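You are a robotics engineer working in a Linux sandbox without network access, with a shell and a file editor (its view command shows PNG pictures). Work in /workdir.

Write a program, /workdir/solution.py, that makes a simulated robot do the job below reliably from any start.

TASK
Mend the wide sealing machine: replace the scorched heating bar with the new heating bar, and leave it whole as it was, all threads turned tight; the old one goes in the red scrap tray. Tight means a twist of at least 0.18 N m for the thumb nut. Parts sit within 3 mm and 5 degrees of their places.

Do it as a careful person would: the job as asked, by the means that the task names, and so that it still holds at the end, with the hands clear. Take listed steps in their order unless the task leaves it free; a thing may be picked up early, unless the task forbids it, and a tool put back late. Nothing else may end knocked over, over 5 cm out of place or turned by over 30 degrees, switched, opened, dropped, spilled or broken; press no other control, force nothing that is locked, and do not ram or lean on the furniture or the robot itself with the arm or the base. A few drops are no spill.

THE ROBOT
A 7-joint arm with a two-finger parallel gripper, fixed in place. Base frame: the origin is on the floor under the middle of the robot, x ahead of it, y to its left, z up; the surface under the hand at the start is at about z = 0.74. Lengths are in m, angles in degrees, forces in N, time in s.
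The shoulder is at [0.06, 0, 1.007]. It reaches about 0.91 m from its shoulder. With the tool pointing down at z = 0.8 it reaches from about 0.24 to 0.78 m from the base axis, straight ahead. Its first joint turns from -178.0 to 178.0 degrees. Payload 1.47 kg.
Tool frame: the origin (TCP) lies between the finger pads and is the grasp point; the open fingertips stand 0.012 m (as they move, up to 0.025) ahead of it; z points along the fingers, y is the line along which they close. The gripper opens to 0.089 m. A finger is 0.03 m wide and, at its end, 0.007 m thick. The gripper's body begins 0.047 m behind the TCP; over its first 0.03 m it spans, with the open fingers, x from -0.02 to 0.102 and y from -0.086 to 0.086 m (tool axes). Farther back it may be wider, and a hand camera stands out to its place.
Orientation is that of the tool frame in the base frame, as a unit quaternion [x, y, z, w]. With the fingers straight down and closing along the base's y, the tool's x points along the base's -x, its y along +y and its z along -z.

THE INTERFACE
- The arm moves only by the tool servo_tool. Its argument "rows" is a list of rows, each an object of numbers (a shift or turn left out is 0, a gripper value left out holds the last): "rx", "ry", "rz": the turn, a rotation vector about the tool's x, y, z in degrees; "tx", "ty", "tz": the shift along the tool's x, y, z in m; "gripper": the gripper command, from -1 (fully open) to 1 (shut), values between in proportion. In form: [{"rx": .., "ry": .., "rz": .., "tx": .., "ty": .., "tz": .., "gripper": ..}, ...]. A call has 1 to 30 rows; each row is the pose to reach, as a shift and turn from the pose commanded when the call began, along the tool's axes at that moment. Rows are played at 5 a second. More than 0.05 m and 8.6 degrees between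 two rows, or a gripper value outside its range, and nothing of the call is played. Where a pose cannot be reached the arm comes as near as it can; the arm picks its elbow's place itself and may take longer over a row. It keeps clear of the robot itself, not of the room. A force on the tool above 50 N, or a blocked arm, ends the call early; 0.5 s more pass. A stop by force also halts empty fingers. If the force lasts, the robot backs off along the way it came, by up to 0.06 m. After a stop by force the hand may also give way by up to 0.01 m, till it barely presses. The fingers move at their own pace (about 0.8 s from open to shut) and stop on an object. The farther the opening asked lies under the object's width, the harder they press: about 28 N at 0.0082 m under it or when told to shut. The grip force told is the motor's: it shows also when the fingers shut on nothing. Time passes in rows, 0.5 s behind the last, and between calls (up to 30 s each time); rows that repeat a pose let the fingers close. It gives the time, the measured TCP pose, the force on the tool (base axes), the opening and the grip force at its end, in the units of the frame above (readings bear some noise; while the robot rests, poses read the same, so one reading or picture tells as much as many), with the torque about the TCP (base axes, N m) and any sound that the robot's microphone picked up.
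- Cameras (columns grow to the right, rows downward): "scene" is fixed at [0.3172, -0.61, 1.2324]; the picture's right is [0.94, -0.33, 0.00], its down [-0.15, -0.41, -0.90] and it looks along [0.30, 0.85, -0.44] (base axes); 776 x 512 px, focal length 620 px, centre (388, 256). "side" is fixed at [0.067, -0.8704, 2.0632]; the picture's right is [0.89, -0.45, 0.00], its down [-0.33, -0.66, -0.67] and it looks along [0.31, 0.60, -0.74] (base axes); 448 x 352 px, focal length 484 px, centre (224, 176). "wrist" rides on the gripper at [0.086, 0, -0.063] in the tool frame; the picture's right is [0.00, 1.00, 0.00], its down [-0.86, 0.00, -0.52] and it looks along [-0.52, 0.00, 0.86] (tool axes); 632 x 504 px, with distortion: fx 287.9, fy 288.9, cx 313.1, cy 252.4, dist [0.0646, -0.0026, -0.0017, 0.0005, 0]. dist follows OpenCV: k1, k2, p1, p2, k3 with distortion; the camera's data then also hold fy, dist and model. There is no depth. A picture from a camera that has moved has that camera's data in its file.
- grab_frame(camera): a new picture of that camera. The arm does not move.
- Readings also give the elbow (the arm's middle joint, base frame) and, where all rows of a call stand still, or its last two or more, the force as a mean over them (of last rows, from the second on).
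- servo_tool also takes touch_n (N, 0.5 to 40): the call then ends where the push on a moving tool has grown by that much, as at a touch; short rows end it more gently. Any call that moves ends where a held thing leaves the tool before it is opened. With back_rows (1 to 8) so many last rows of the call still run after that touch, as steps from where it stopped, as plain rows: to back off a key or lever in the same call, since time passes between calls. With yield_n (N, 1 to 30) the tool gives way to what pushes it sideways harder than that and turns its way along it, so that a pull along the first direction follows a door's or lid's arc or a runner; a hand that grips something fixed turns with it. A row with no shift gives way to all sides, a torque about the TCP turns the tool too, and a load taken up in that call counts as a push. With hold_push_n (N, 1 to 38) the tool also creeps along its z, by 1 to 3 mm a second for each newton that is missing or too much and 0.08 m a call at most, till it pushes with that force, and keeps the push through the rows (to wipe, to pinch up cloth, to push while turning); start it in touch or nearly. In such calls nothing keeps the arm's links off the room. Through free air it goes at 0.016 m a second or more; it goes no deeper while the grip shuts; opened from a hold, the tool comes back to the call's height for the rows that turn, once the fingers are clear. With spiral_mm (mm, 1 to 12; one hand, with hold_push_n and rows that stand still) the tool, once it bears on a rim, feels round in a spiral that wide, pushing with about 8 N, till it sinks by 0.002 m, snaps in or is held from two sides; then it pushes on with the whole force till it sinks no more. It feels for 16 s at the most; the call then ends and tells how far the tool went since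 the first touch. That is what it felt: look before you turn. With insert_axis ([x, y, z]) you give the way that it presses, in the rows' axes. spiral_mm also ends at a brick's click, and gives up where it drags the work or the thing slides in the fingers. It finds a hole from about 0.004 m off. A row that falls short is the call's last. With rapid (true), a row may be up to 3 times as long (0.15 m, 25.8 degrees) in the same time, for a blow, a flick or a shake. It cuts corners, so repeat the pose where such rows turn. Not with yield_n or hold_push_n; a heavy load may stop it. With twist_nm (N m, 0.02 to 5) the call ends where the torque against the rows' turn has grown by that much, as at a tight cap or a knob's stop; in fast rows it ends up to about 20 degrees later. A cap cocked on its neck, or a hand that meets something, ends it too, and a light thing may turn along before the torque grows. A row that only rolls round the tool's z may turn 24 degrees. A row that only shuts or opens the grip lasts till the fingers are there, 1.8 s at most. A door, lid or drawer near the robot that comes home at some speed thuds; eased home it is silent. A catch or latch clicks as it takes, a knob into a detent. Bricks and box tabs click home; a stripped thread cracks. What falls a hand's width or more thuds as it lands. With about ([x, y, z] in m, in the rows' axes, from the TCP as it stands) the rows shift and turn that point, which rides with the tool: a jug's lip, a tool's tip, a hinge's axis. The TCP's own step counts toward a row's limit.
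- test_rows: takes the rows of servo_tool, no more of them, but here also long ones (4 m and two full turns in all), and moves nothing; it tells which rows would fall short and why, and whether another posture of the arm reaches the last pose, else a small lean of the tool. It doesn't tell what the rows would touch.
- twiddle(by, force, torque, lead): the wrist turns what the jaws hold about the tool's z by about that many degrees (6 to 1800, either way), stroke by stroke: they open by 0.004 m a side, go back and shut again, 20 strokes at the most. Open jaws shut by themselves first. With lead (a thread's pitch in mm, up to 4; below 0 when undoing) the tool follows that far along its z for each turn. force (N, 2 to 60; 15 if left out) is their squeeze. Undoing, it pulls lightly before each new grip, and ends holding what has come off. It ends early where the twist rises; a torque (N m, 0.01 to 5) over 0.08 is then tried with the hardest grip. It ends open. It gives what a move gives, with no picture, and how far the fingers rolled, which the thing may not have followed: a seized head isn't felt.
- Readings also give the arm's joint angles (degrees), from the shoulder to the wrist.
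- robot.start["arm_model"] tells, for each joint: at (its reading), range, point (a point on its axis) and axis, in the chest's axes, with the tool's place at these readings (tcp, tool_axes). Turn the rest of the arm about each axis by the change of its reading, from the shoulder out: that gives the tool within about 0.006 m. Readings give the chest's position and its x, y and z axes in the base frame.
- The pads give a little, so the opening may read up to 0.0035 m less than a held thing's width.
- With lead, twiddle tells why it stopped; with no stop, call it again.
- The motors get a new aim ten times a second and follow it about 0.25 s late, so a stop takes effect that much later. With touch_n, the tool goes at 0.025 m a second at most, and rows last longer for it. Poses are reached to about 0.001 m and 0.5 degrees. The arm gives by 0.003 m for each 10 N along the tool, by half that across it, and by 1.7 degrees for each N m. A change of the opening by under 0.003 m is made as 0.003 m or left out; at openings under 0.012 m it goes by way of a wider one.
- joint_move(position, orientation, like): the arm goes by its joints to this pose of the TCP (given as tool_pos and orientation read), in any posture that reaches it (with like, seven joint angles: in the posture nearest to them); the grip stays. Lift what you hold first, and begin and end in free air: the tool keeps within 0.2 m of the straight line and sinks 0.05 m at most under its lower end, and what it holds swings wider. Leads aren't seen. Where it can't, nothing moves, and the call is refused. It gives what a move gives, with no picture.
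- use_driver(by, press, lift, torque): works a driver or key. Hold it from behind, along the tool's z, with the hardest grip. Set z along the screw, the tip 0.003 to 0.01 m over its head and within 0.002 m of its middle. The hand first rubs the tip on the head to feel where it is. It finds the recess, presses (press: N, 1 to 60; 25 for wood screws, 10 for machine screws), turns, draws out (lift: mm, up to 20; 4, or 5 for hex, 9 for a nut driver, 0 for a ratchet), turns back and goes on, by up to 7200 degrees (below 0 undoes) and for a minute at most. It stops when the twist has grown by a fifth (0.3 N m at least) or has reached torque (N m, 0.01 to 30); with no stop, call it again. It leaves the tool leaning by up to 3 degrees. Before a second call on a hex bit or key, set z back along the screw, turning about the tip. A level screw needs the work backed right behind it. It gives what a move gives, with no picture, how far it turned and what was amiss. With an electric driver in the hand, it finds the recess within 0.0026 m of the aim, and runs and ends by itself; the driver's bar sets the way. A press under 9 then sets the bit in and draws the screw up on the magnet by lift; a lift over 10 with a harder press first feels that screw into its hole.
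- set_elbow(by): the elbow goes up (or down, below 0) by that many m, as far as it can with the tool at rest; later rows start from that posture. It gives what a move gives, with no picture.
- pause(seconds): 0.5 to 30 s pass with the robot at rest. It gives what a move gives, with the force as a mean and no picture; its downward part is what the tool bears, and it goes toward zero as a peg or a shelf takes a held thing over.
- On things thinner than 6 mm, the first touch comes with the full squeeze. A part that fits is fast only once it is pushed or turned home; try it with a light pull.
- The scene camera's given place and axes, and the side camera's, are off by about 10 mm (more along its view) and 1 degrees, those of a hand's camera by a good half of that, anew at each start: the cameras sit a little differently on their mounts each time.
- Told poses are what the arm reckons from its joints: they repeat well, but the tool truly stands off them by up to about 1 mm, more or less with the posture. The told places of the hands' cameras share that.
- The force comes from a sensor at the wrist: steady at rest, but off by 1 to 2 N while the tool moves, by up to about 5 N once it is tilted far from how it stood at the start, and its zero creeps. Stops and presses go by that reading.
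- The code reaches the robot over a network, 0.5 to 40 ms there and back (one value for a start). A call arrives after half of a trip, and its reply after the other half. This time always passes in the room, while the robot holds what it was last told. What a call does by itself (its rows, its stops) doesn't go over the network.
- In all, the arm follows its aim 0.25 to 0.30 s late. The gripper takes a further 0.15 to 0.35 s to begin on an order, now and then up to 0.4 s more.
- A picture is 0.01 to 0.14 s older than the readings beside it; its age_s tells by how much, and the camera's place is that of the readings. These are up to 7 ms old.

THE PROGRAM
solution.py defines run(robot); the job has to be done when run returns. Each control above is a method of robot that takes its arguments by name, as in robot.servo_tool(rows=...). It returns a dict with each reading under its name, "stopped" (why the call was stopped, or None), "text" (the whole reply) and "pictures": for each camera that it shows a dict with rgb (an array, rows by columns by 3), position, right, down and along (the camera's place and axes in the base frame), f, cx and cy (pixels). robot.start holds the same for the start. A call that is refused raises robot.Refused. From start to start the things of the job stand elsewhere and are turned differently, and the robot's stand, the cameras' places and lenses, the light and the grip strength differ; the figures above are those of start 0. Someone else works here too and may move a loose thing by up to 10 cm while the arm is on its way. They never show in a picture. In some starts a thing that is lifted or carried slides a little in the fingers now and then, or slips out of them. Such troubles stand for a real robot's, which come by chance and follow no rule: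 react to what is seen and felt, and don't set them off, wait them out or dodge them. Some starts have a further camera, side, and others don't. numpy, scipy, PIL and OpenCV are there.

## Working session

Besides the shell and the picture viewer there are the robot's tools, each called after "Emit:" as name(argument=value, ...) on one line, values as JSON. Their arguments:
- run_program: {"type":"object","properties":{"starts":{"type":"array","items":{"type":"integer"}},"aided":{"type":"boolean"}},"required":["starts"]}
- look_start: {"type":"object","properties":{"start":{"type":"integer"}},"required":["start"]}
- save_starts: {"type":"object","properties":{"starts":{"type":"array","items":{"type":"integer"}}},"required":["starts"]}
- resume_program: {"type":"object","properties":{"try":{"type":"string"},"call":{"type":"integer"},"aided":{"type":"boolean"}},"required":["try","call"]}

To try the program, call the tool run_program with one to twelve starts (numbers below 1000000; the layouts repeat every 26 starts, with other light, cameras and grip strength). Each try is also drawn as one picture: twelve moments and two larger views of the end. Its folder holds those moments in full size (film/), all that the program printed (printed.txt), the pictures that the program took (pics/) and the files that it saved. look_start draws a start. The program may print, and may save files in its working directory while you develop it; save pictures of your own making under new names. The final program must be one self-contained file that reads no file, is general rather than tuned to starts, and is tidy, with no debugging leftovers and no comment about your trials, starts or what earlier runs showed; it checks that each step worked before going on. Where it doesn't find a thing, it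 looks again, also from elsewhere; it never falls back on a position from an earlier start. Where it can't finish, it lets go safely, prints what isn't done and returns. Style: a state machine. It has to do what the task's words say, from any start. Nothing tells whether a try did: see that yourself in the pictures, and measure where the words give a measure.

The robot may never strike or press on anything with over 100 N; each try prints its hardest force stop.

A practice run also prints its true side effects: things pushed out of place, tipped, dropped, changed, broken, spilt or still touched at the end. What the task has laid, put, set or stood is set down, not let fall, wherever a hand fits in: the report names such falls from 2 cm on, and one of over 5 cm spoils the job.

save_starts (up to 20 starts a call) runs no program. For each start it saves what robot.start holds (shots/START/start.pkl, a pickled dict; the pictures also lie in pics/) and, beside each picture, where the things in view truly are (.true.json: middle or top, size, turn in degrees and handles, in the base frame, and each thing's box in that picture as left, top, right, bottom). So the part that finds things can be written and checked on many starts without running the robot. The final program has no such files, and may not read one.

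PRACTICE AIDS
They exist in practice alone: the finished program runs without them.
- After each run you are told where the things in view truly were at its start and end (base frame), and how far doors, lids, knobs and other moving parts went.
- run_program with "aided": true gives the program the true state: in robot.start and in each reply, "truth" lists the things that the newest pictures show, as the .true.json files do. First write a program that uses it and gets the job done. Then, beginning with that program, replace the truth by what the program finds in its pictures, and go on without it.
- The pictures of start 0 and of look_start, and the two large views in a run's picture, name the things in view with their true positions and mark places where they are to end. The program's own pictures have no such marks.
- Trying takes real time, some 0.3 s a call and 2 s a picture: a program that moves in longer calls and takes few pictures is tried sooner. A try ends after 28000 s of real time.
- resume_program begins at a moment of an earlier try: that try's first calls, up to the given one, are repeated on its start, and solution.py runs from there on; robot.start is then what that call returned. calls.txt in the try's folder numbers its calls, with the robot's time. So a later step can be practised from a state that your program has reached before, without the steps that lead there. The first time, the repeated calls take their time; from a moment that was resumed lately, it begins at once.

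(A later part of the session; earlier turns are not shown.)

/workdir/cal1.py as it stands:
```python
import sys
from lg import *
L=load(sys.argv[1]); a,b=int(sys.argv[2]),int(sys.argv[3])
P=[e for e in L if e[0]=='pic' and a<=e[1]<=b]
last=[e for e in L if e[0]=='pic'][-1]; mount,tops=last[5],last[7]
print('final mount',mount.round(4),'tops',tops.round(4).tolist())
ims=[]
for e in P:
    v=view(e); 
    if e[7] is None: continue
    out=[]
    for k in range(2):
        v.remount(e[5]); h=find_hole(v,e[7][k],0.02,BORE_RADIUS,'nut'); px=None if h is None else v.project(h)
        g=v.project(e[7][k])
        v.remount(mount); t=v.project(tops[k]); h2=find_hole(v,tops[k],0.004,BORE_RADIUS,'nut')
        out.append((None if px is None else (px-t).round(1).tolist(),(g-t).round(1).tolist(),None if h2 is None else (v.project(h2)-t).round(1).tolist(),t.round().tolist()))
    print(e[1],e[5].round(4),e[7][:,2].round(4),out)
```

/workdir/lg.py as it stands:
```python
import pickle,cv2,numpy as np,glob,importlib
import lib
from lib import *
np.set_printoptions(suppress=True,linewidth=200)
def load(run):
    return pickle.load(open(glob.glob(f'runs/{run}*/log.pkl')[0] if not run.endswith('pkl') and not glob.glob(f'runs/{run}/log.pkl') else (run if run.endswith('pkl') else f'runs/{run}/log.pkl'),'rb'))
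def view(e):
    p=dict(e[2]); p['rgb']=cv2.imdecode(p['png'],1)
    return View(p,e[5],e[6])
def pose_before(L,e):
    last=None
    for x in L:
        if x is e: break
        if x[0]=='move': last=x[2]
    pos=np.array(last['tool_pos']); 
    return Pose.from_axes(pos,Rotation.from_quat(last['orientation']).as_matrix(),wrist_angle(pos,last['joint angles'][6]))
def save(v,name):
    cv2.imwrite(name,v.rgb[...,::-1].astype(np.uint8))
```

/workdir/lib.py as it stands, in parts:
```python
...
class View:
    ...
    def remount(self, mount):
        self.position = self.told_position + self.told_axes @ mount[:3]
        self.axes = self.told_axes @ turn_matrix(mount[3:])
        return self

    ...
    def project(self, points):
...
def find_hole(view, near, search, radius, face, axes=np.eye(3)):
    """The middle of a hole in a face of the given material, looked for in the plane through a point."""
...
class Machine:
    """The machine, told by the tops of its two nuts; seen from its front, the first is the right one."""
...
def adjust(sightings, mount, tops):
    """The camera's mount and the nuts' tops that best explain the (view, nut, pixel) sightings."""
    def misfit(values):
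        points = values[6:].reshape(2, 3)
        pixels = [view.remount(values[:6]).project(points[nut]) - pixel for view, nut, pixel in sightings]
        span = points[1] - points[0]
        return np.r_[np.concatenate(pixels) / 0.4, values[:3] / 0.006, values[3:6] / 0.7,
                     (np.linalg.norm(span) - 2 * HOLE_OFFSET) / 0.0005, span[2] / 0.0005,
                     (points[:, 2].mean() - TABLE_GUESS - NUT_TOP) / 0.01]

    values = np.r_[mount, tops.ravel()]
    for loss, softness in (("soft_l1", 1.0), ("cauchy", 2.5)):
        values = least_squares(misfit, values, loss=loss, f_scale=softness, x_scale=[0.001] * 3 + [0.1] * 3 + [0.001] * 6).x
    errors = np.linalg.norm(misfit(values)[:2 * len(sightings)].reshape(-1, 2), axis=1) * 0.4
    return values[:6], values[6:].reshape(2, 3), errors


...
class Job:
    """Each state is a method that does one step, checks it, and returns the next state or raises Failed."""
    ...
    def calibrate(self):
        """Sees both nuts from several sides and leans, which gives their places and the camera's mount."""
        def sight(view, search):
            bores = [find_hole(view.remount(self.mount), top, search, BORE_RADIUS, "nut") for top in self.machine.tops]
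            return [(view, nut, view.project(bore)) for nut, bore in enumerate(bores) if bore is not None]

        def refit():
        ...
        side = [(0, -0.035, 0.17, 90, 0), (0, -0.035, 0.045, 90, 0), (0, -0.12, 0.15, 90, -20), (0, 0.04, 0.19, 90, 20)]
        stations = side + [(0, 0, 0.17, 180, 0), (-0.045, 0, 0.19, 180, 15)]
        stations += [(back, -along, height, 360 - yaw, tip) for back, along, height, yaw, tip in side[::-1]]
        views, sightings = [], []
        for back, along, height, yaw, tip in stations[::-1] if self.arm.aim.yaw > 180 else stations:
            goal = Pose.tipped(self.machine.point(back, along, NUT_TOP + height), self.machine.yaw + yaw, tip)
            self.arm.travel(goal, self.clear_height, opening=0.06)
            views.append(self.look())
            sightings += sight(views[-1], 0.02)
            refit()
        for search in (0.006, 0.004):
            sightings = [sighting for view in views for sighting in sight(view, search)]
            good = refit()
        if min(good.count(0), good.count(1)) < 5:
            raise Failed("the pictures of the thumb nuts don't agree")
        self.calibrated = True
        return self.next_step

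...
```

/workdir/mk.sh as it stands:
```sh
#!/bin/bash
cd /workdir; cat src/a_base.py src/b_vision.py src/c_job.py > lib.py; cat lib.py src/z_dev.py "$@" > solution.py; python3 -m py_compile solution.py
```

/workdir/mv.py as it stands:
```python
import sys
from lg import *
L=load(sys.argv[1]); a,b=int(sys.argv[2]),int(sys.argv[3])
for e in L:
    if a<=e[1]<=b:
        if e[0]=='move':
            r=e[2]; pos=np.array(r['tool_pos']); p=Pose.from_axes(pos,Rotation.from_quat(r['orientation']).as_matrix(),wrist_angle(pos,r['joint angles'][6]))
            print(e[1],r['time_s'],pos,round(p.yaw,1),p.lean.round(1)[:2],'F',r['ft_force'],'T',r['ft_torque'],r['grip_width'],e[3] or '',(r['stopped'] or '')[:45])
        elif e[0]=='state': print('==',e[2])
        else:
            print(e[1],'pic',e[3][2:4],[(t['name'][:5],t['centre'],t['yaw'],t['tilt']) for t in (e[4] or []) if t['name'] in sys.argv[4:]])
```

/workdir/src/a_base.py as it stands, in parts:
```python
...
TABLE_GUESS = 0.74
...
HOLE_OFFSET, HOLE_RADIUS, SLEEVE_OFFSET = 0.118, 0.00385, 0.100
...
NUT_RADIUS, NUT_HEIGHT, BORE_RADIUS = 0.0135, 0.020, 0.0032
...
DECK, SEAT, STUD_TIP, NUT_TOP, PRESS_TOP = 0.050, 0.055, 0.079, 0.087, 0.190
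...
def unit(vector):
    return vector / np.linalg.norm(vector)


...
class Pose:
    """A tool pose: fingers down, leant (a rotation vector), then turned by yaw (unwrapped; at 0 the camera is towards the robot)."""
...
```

View /workdir/v/m.png

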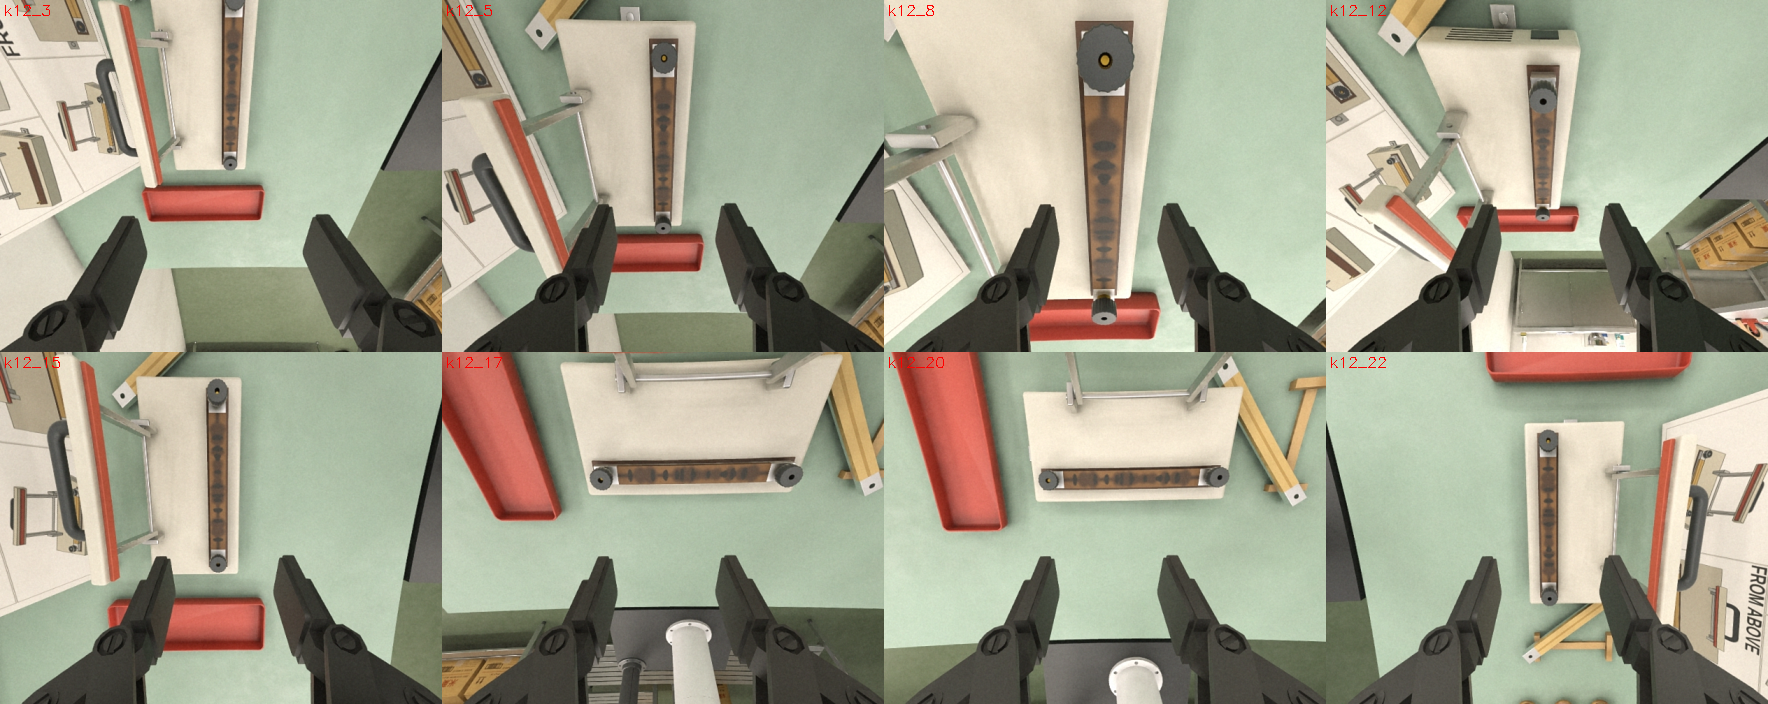

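```bash
cd /workdir; python3 - <<'E'
import re
def sub(path,old,new):
    s=open(path).read(); assert s.count(old)==1,(path,s.count(old),old); open(path,'w').write(s.replace(old,new))
A,B,C='src/a_base.py','src/b_vision.py','src/c_job.py'
# --- calibration
sub(B,'''    def misfit(values):
        points = values[6:].reshape(2, 3)
        pixels = [view.remount(values[:6]).project(points[nut]) - pixel for view, nut, pixel in sightings]
        span = points[1] - points[0]
        return np.r_[np.concatenate(pixels) / 0.4, values[:3] / 0.006, values[3:6] / 0.7,
                     (np.linalg.norm(span) - 2 * HOLE_OFFSET) / 0.0005, span[2] / 0.0005,
                     (points[:, 2].mean() - TABLE_GUESS - NUT_TOP) / 0.01]

    values = np.r_[mount, tops.ravel()]
    for loss, softness in (("soft_l1", 1.0), ("cauchy", 2.5)):
        values = least_squares(misfit, values, loss=loss, f_scale=softness, x_scale=[0.001] * 3 + [0.1] * 3 + [0.001] * 6).x
    errors = np.linalg.norm(misfit(values)[:2 * len(sightings)].reshape(-1, 2), axis=1) * 0.4
    return values[:6], values[6:].reshape(2, 3), errors
''','''    def misses(values):
        points = values[6:].reshape(2, 3)
        return np.array([view.remount(values[:6]).project(points[nut]) - pixel for view, nut, pixel in sightings])

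    def misfit(values, leniency):
        pixels, span = misses(values).ravel(), values[9:] - values[6:9]
        return np.r_[pixels / 0.4 / (1.0 + (pixels / 1.4) ** 2) ** leniency, values[:3] / 0.006, values[3:6] / 0.7,
                     (np.linalg.norm(span) - 2 * HOLE_OFFSET) / 0.0005, span[2] / 0.0005,
                     (values[8::3].mean() - TABLE_GUESS - NUT_TOP) / 0.01]

    values = np.r_[mount, tops.ravel()]
    for leniency in (0.25, 0.5):
        values = least_squares(misfit, values, args=(leniency,), x_scale=[0.001] * 3 + [0.1] * 3 + [0.001] * 6).x
    return values[:6], values[6:].reshape(2, 3), np.linalg.norm(misses(values), axis=1)
''')
sub(C,'''        def sight(view, search):
            bores = [find_hole(view.remount(self.mount), top, search, BORE_RADIUS, "nut") for top in self.machine.tops]
            return [(view, nut, view.project(bore)) for nut, bore in enumerate(bores) if bore is not None]
''','''        def sight(view, search, steepness):
            bores = [find_hole(view.remount(self.mount), top, search, BORE_RADIUS, "nut") for top in self.machine.tops]
            return [(view, nut, view.project(bore)) for nut, bore in enumerate(bores)
                    if bore is not None and unit(view.position - bore)[2] > steepness]
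''')
sub(C,'sightings += sight(views[-1], 0.02)','sightings += sight(views[-1], 0.02, 0.62)')
sub(C,'for sighting in sight(view, search)]','for sighting in sight(view, search, 0.0)]')
E
./mk.sh; cat > cal2.py <<'E'
import sys,glob
from lg import *
import lib
for run in sorted(glob.glob('runs/01[57]_*')):
    L=load(run.split('/')[1])
    P=[];seen=False
    for e in L:
        if e[0]=='state' and e[2]=='calibrate': seen=True
        elif e[0]=='state' and seen and len(P)>=8: break
        elif e[0]=='state' and seen: P=[];seen=False
        if e[0]=='pic' and seen: P.append(e)
    last=[e for e in L if e[0]=='pic'][-1]
    class A:
        aim=Pose(np.zeros(3),90.); i=0
        def travel(s,*a,**k): pass
    job=Job.__new__(Job); job.arm=A(); job.mount=np.zeros(6); job.machine=Machine(P[0][7]); it=iter(P)
    job.look=lambda:view(next(it))
    try: job.calibrate(); ok='ok'
    except Failed as f: ok=str(f)
    tr=sorted([t['centre'] for t in P[0][4] if t['name']=='thumb nut'],key=lambda c:c[1])
    print(run[5:],ok,len(P),'dmount',((job.mount-last[5])*[1000,1000,1000,1,1,1]).round(2),'dtops',((job.machine.tops-last[7])*1000).round(2).ravel(), 'vs truth',((job.machine.tops-np.array(tr)-[0,0,0.01])*1000).round(1).ravel() if len(tr)==2 else '')
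E
python3 cal2.py
```

```text
015_start0 ok 10 dmount [ 0.  0. -0. -0. -0.  0.] dtops [-0. -0.  0.  0.  0. -0.] vs truth [-0.   1.5 -0.7  0.   1.3 -0.4]
015_start4 ok 10 dmount [-0.16 -0.67  0.28 -0.11  0.03 -0.08] dtops [ 0.19  0.18 -0.17 -0.17  0.13 -0.32] vs truth [ 1.2  0.3 -1.2  0.1  0.3 -0.6]
015_start5 ok 10 dmount [ 0.    0.01 -0.01  0.   -0.   -0.  ] dtops [-0.   -0.    0.   -0.    0.    0.01] vs truth [ 0.2  0.4 -0.2  0.2  0.1 -0.5]
015_start6 ok 10 dmount [ 0.05 -0.    0.   -0.   -0.01  0.02] dtops [-0.04 -0.   -0.    0.04 -0.   -0.  ] vs truth [ 0.7  0.1 -0.1 -1.4  0.1 -0.3]
017_start10 ok 10 dmount [-0.  0. -0.  0.  0. -0.] dtops [ 0. -0.  0. -0.  0.  0.] vs truth [ 0.  -0.5 -0.4  0.1 -0.7 -0.4]
017_start11 ok 10 dmount [ 0.    0.   -0.03 -0.   -0.   -0.  ] dtops [ 0.   -0.01  0.01  0.    0.01  0.01] vs truth [ 0.3  0.1 -0.4  0.5 -0.3 -0.7]
017_start12 ok 10 dmount [-0.27  0.38 -0.34  0.04  0.08 -0.18] dtops [ 0.47 -0.02  0.44 -0.31  0.04  0.39] vs truth [ 0.3  0.9  0.4 -0.1  1.1  0.3]
017_start13 ok 10 dmount [-0.  0.  0.  0.  0.  0.] dtops [ 0.  0.  0. -0. -0.  0.] vs truth [ 0.3 -0.1  0.1 -0.   0.1  0.2]
017_start14 ok 10 dmount [-0.    0.01 -0.02  0.    0.   -0.  ] dtops [ 0.   -0.    0.01 -0.    0.    0.01] vs truth [ 0.1  0.  -0.2 -0.3 -0.1 -0.1]
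017_start15 ok 10 dmount [-0.   -0.    0.01 -0.    0.    0.  ] dtops [-0.    0.   -0.    0.   -0.   -0.01] vs truth [ 0.2 -0.4  0.  -0.5 -0.7  0.2]
017_start16 ok 10 dmount [ 0.    0.01 -0.02  0.   -0.    0.  ] dtops [-0.   -0.    0.01  0.    0.    0.01] vs truth [ 0.2  0.5 -0.9 -0.9  0.3 -0.6]
017_start17 ok 10 dmount [-0.  0. -0.  0.  0. -0.] dtops [ 0. -0.  0. -0.  0.  0.] vs truth [-0.1  1.3 -0.1 -1.3  1.2  0.2]
017_start18 ok 10 dmount [ 0.01 -0.   -0.01  0.   -0.    0.  ] dtops [-0.01 -0.01  0.    0.01  0.01  0.  ] vs truth [ 0.3  0.9 -0.5  0.1  0.5 -0.4]
017_start7 ok 10 dmount [ 0.01  0.02 -0.05  0.   -0.    0.01] dtops [-0.01 -0.01  0.04  0.01  0.01  0.01] vs truth [ 0.6  1.3 -0.4 -0.5  1.   0.3]Traceback (most recent call last):
  File "/workdir/cal2.py", line 18, in <module>
    try: job.calibrate(); ok='ok'
         ~~~~~~~~~~~~~^^
  File "/workdir/lib.py", line 921, in calibrate
    views.append(self.look())
                 ~~~~~~~~~^^
  File "/workdir/cal2.py", line 17, in <lambda>
    job.look=lambda:view(next(it))
                         ~~~~^^^^
StopIteration
```

```bash
cd /workdir; sed -i 's/^for run in sorted(glob.glob(.runs\/01\[57\]_\*.)):/_adj=lib.adjust\ndef adj(s,m,t):\n    global E\n    r=_adj(s,m,t); E=r[2]; return r\nlib.adjust=adj\nfor run in sorted(glob.glob(sys.argv[1])):/; s/^    except Failed as f: ok=str(f)/    except (Failed,StopIteration) as f: ok=str(f)/' cal2.py; echo "    print('    ',E.round(1))" >> cal2.py; python3 cal2.py 'runs/01[57]_*' | grep -v dmount
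```

```text
     [0.2 0.1 0.1 0.4 0.2 0.4 0.3 0.1 0.  0.3 0.4 0.3 0.3 0.2 0.4 0.4 0.4 0.1 0.2 0.2]
     [0.2 0.2 0.1 0.3 0.2 0.1 0.3 0.2 0.3 0.3 0.2 0.1 0.2 0.3 0.1 0.1 2.8 0.1 0.1 0.3]
     [0.3 0.1 0.6 0.1 0.5 0.2 0.5 0.4 0.2 0.3 0.2 0.1 0.2 0.3 0.4 0.4 0.2 0.3 0.1 0.3]
     [0.3 0.2 0.3 0.1 0.2 0.1 0.2 0.1 0.4 0.2 0.1 0.1 0.2 0.1 0.2 0.1 0.1 0.2 0.2 0.1]
     [0.3 0.1 0.1 0.3 0.2 0.1 0.1 0.  0.2 0.1 0.4 0.3 0.2 0.3 0.1 0.2 0.2 0.1 0.2 0.3]
     [0.3 0.3 0.4 0.1 0.3 0.6 0.3 0.3 0.2 0.2 0.2 0.  0.4 0.2 0.4 0.4 0.  0.  0.1 0.2]
     [0.2 0.2 0.1 0.2 0.1 0.1 0.2 0.4 0.3 0.2 0.1 0.1 0.1 0.3 0.1 0.1 0.  0. ]
     [0.3 0.2 0.3 0.2 0.5 0.6 0.4 0.2 0.2 0.3 0.3 0.2 0.1 0.2 0.2 0.3 0.3 0.3]
     [0.3 0.4 0.1 0.3 0.1 0.2 0.2 0.2 0.3 0.5 0.1 0.1 0.1 0.2 0.1 0.3 0.1 0.3 0. ]
     [0.3 0.1 0.2 0.3 0.3 0.1 0.3 0.2 0.4 0.3 0.2 0.2 0.1 0.2 0.1 0.3 0.2 0.3 0.1 0.2]
     [0.3 0.6 0.2 0.5 0.3 0.3 0.2 0.4 0.3 0.2 0.1 0.2 0.2 0.1 0.3 0.4 0.1 0.5 0.2]
     [0.3 0.3 0.3 0.3 0.3 0.2 0.3 0.2 0.3 0.4 0.1 0.3 0.5 0.3 0.3 0.2 0.4 0.3 0.4 0.2]
     [0.1 0.5 0.1 0.1 0.1 0.2 0.1 0.2 0.2 0.4 0.1 0.5 0.3 0.4 0.1 0.3 0.  0.2 0.3 0.2]
     [0.4 0.3 0.5 0.3 0.2 0.1 0.2 0.3 0.  0.1 0.2 0.3 0.1 0.3 0.5 0.3 0.1 0.4 0.4 0.3]
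     [0.2 0.2 0.1 0.1 0.1 0.1 0.3 0.3 0.2 0.1 0.2 0.4 0.5]
     [0.3 0.5 0.2 0.3 0.1 0.3 0.2 0.3 0.2 0.2 0.4 0.3 0.1 0.3 0.2 0.3 0.3 0.1 0.2 0.1]
```

```bash
cd /workdir; python3 cal1.py 015_start4 0 33 | cut -c1-260; cat > crop.py <<'E'
import sys
from lg import *
L=load(sys.argv[1]); ims=[]
for spec in sys.argv[2:]:
    n,k=map(int,spec.split(':'))
    e=[e for e in L if e[0]=='pic' and e[1]==n][0]; last=[e for e in L if e[0]=='pic'][-1]
    v=view(e).remount(last[5]); t=v.project(last[7][k]); h=find_hole(v,last[7][k],0.004,BORE_RADIUS,'nut')
    x,y=int(t[0])-50,int(t[1])-50
    im=cv2.resize(cv2.getRectSubPix(v.rgb,(101,101),(x+50,y+50))[...,::-1].astype(np.uint8),None,fx=6,fy=6,interpolation=cv2.INTER_CUBIC)
    for p,c in ((t,(0,0,255)),(v.project(h),(0,255,0))):
        cv2.circle(im,tuple(int(q) for q in (p-[x,y]+0.5)*6),3,c,-1)
    ims.append(im)
cv2.imwrite('v/m.png',np.hstack(ims))
E
python3 mv.py 015_start4 0 33 | grep pic | tr '\n' ' '
```

```text
final mount [ 0.0008  0.0007  0.0004 -0.3039 -0.259  -0.1329] tops [[0.631, -0.1378, 0.826], [0.6303, 0.0982, 0.8267]]
7 [0. 0. 0. 0. 0. 0.] [0.827 0.827] [([0.2, 0.0], [-1.0, -7.9], [0.2, 0.0], [314.0, 333.0]), ([0.3, -0.2], [-0.4, -3.6], [0.3, -0.2], [313.0, 94.0])]
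10 [ 0.      0.0003 -0.0005 -0.0347  0.0003  0.0001] [0.8254 0.8254] [([-0.0, 0.0], [1.2, -0.4], [-0.0, 0.0], [312.0, 457.0]), ([-0.2, 0.6], [2.6, -2.6], [-0.2, 0.7], [312.0, 90.0])]
14 [ 0.0001  0.0002 -0.0001 -0.4189 -0.3497 -0.1742] [0.8266 0.8266] [([-0.1, -0.3], [0.2, 0.0], [-0.1, -0.3], [314.0, 307.0]), ([-0.1, -0.2], [0.2, -0.1], [-0.1, -0.2], [315.0, 138.0])]
17 [-0.      0.0018  0.0004 -0.4239 -0.2344 -0.2914] [0.8269 0.8269] [([0.2, -0.3], [0.1, -0.0], [0.2, -0.3], [312.0, 327.0]), ([0.2, -0.3], [0.2, -0.6], [0.2, -0.3], [313.0, 72.0])]
19 [ 0.0001  0.0008  0.0002 -0.4293 -0.2265 -0.3137] [0.8266 0.8266] [([-0.0, -0.2], [1.6, -0.2], [-0.0, -0.2], [443.0, 190.0]), ([-0.2, -0.1], [1.5, -0.2], [-0.2, -0.1], [186.0, 189.0])]
21 [ 0.0008 -0.0001  0.0002 -0.46   -0.2236 -0.3082] [0.8263 0.8264] [([-0.2, 0.1], [-0.0, 0.1], [-0.2, 0.1], [457.0, 194.0]), ([0.0, 0.1], [-0.2, -0.2], [0.0, 0.1], [172.0, 193.0])]
24 [ 0.0007 -0.      0.0001 -0.4524 -0.2312 -0.271 ] [0.8264 0.8265] [([0.0, 0.4], [-0.2, 0.2], [0.0, 0.4], [314.0, 73.0]), ([0.0, 0.5], [-0.1, -0.0], [0.0, 0.5], [313.0, 328.0])]
27 [ 0.0006 -0.0002  0.0003 -0.458  -0.216  -0.3281] [0.8262 0.8264] [([-0.1, 0.2], [-0.5, 1.2], [-0.1, 0.2], [315.0, 137.0]), ([-0.1, -0.1], [-0.1, -0.2], [-0.1, -0.1], [313.0, 307.0])]
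30 [ 0.0008 -0.0002  0.0007 -0.4347 -0.2606 -0.2199] [0.8257 0.8263] [([0.1, -1.2], [-0.5, 2.1], [0.1, -1.2], [314.0, 80.0]), ([0.1, -0.0], [-0.2, 0.0], [0.1, -0.0], [314.0, 455.0])]
33 [ 0.0009  0.0007  0.0005 -0.313  -0.2761 -0.0859] [0.8259 0.8267] [([0.1, 0.4], [-0.0, -0.3], [0.1, 0.4], [314.0, 74.0]), ([-0.1, 0.2], [-0.0, -0.1], [-0.1, 0.2], [314.0, 326.0])]
3 pic ['look_over', 'find_machine'] [] 5 pic ['look_over', 'find_machine'] [] 7 pic ['calibrate', 'g'] [] 10 pic ['calibrate', 'g'] [] 14 pic ['calibrate', 'g'] [] 17 pic ['calibrate', 'g'] [] 19 pic ['calibrate', 'g'] [] 21 pic ['calibrate', 'g'] [] 24 pic ['calibrate', 'g'] [] 27 pic ['calibrate', 'g'] [] 30 pic ['calibrate', 'g'] [] 33 pic ['calibrate', 'g'] [] 
```

```bash
cd /workdir; python3 crop.py 015_start4 30:0 10:1 33:0
```

```text
(no output)
```

View /workdir/v/m.png

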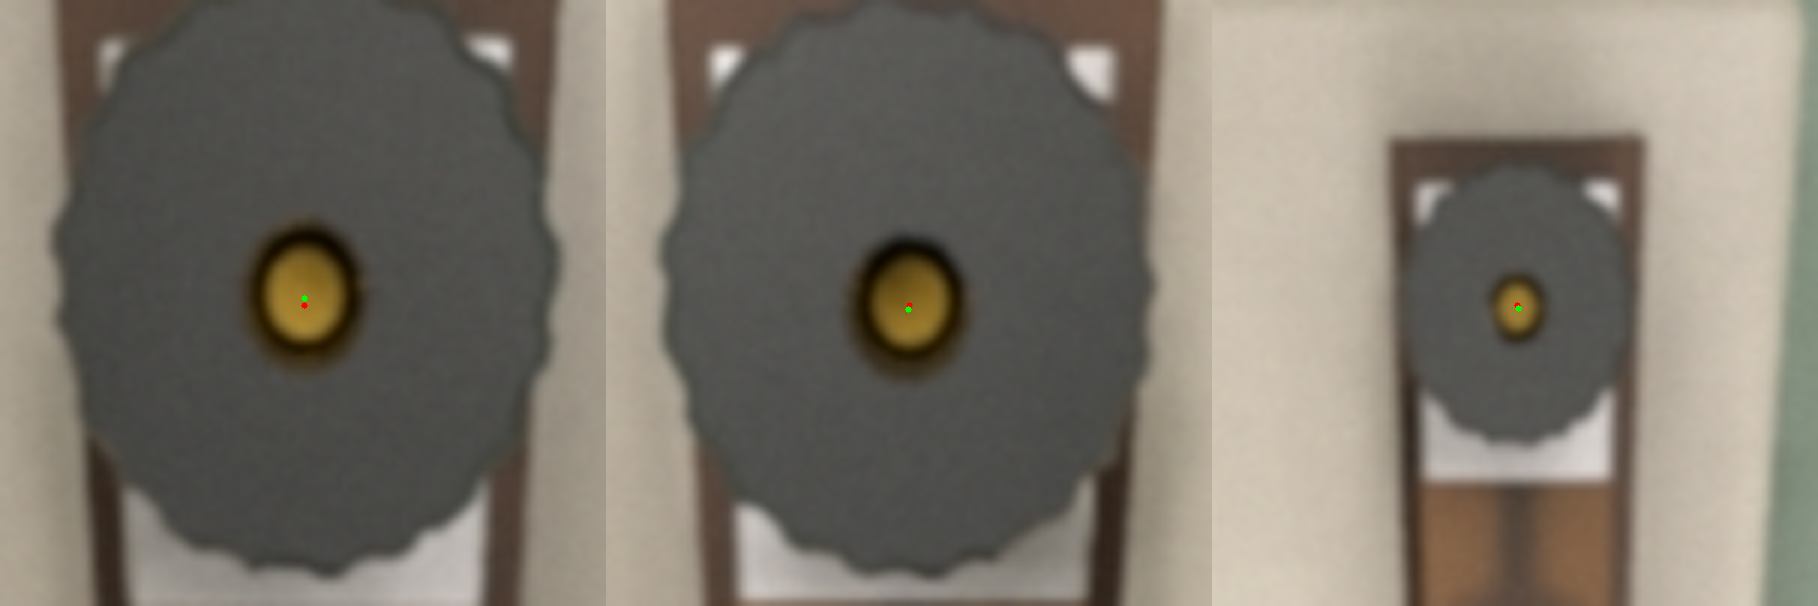

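```bash
cd /workdir; cat > ed.py <<'E'
def sub(path,old,new):
    s=open(path).read(); assert s.count(old)==1,(path,s.count(old),old); open(path,'w').write(s.replace(old,new))
A,B,C='src/a_base.py','src/b_vision.py','src/c_job.py'
E
python3 - <<'E'
from ed import *
sub(B,'''    def misfit(values, leniency):
        pixels, span = misses(values).ravel(), values[9:] - values[6:9]
        return np.r_[pixels / 0.4 / (1.0 + (pixels / 1.4) ** 2) ** leniency, values[:3] / 0.006, values[3:6] / 0.7,
''','''    def misfit(values):
        pixels, span = misses(values).ravel(), values[9:] - values[6:9]
        return np.r_[np.sign(pixels) * np.sqrt(np.log1p(pixels ** 2)) / 0.4, values[:3] / 0.006, values[3:6] / 0.7,
''')
sub(B,'''    values = np.r_[mount, tops.ravel()]
    for leniency in (0.25, 0.5):
        values = least_squares(misfit, values, args=(leniency,), x_scale=[0.001] * 3 + [0.1] * 3 + [0.001] * 6).x
''','''    values = least_squares(misfit, np.r_[mount, tops.ravel()], x_scale=[0.001] * 3 + [0.1] * 3 + [0.001] * 6).x
''')
E
./mk.sh; python3 cal2.py 'runs/01[57]_*' | grep dmount
```

```text
015_start0 ok 10 dmount [ 0.  0. -0. -0. -0.  0.] dtops [-0. -0.  0.  0.  0. -0.] vs truth [-0.   1.5 -0.7  0.   1.3 -0.4]
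015_start4 ok 10 dmount [ 0.   -0.01  0.01 -0.   -0.    0.  ] dtops [-0.    0.01  0.02  0.    0.   -0.03] vs truth [ 1.   0.2 -1.   0.3  0.2 -0.4]
015_start5 ok 10 dmount [-0.    0.   -0.01 -0.    0.   -0.  ] dtops [ 0.   -0.   -0.   -0.    0.    0.01] vs truth [ 0.2  0.4 -0.2  0.2  0.1 -0.5]
015_start6 ok 10 dmount [ 0.05 -0.    0.   -0.   -0.01  0.02] dtops [-0.04 -0.   -0.    0.04 -0.   -0.  ] vs truth [ 0.7  0.1 -0.1 -1.4  0.1 -0.3]
017_start10 ok 10 dmount [-0.  0. -0.  0.  0. -0.] dtops [ 0. -0.  0. -0.  0.  0.] vs truth [ 0.  -0.5 -0.4  0.1 -0.7 -0.4]
017_start11 ok 10 dmount [-0.    0.   -0.03 -0.    0.   -0.  ] dtops [ 0.01 -0.01  0.01 -0.    0.01  0.01] vs truth [ 0.3  0.1 -0.4  0.5 -0.3 -0.7]
017_start12 ok 10 dmount [-0.27  0.38 -0.34  0.04  0.08 -0.18] dtops [ 0.47 -0.02  0.44 -0.31  0.04  0.39] vs truth [ 0.3  0.9  0.4 -0.1  1.1  0.3]
017_start13 ok 10 dmount [ 0.  0. -0.  0. -0.  0.] dtops [-0.  0.  0.  0. -0.  0.] vs truth [ 0.3 -0.1  0.1 -0.   0.1  0.2]
017_start14 ok 10 dmount [-0.    0.01 -0.02  0.    0.   -0.  ] dtops [ 0.   -0.    0.01 -0.    0.    0.01] vs truth [ 0.1  0.  -0.2 -0.3 -0.1 -0.1]
017_start15 ok 10 dmount [-0.   -0.    0.01 -0.    0.   -0.  ] dtops [ 0.    0.   -0.    0.   -0.   -0.01] vs truth [ 0.2 -0.4  0.  -0.5 -0.7  0.2]
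017_start16 ok 10 dmount [ 0.    0.01 -0.02  0.   -0.    0.  ] dtops [-0.   -0.    0.01  0.    0.    0.01] vs truth [ 0.2  0.5 -0.9 -0.9  0.3 -0.6]
017_start17 ok 10 dmount [-0.  0. -0.  0.  0. -0.] dtops [ 0. -0.  0. -0.  0.  0.] vs truth [-0.1  1.3 -0.1 -1.3  1.2  0.2]
017_start18 ok 10 dmount [ 0.01 -0.   -0.01 -0.   -0.    0.  ] dtops [-0.01 -0.01  0.    0.01  0.01  0.  ] vs truth [ 0.3  0.9 -0.5  0.1  0.5 -0.4]
017_start7 ok 10 dmount [ 0.01  0.02 -0.04  0.   -0.    0.01] dtops [-0.01 -0.01  0.04  0.01  0.01  0.01] vs truth [ 0.6  1.3 -0.4 -0.5  1.   0.3]
017_start8  8 dmount [-0.42 -1.48  0.76 -0.22  0.1  -0.09] dtops [ 0.22 -0.14 -1.04 -0.24 -0.37 -0.64] vs truth [ 0.2  0.1 -0.7 -0.6 -0.  -0.8]
017_start9 ok 10 dmount [ 0.  0. -0.  0. -0.  0.] dtops [-0.  0.  0.  0. -0.  0.] vs truth [-0.5  1.  -0.3  0.1  0.8 -0.3]
```

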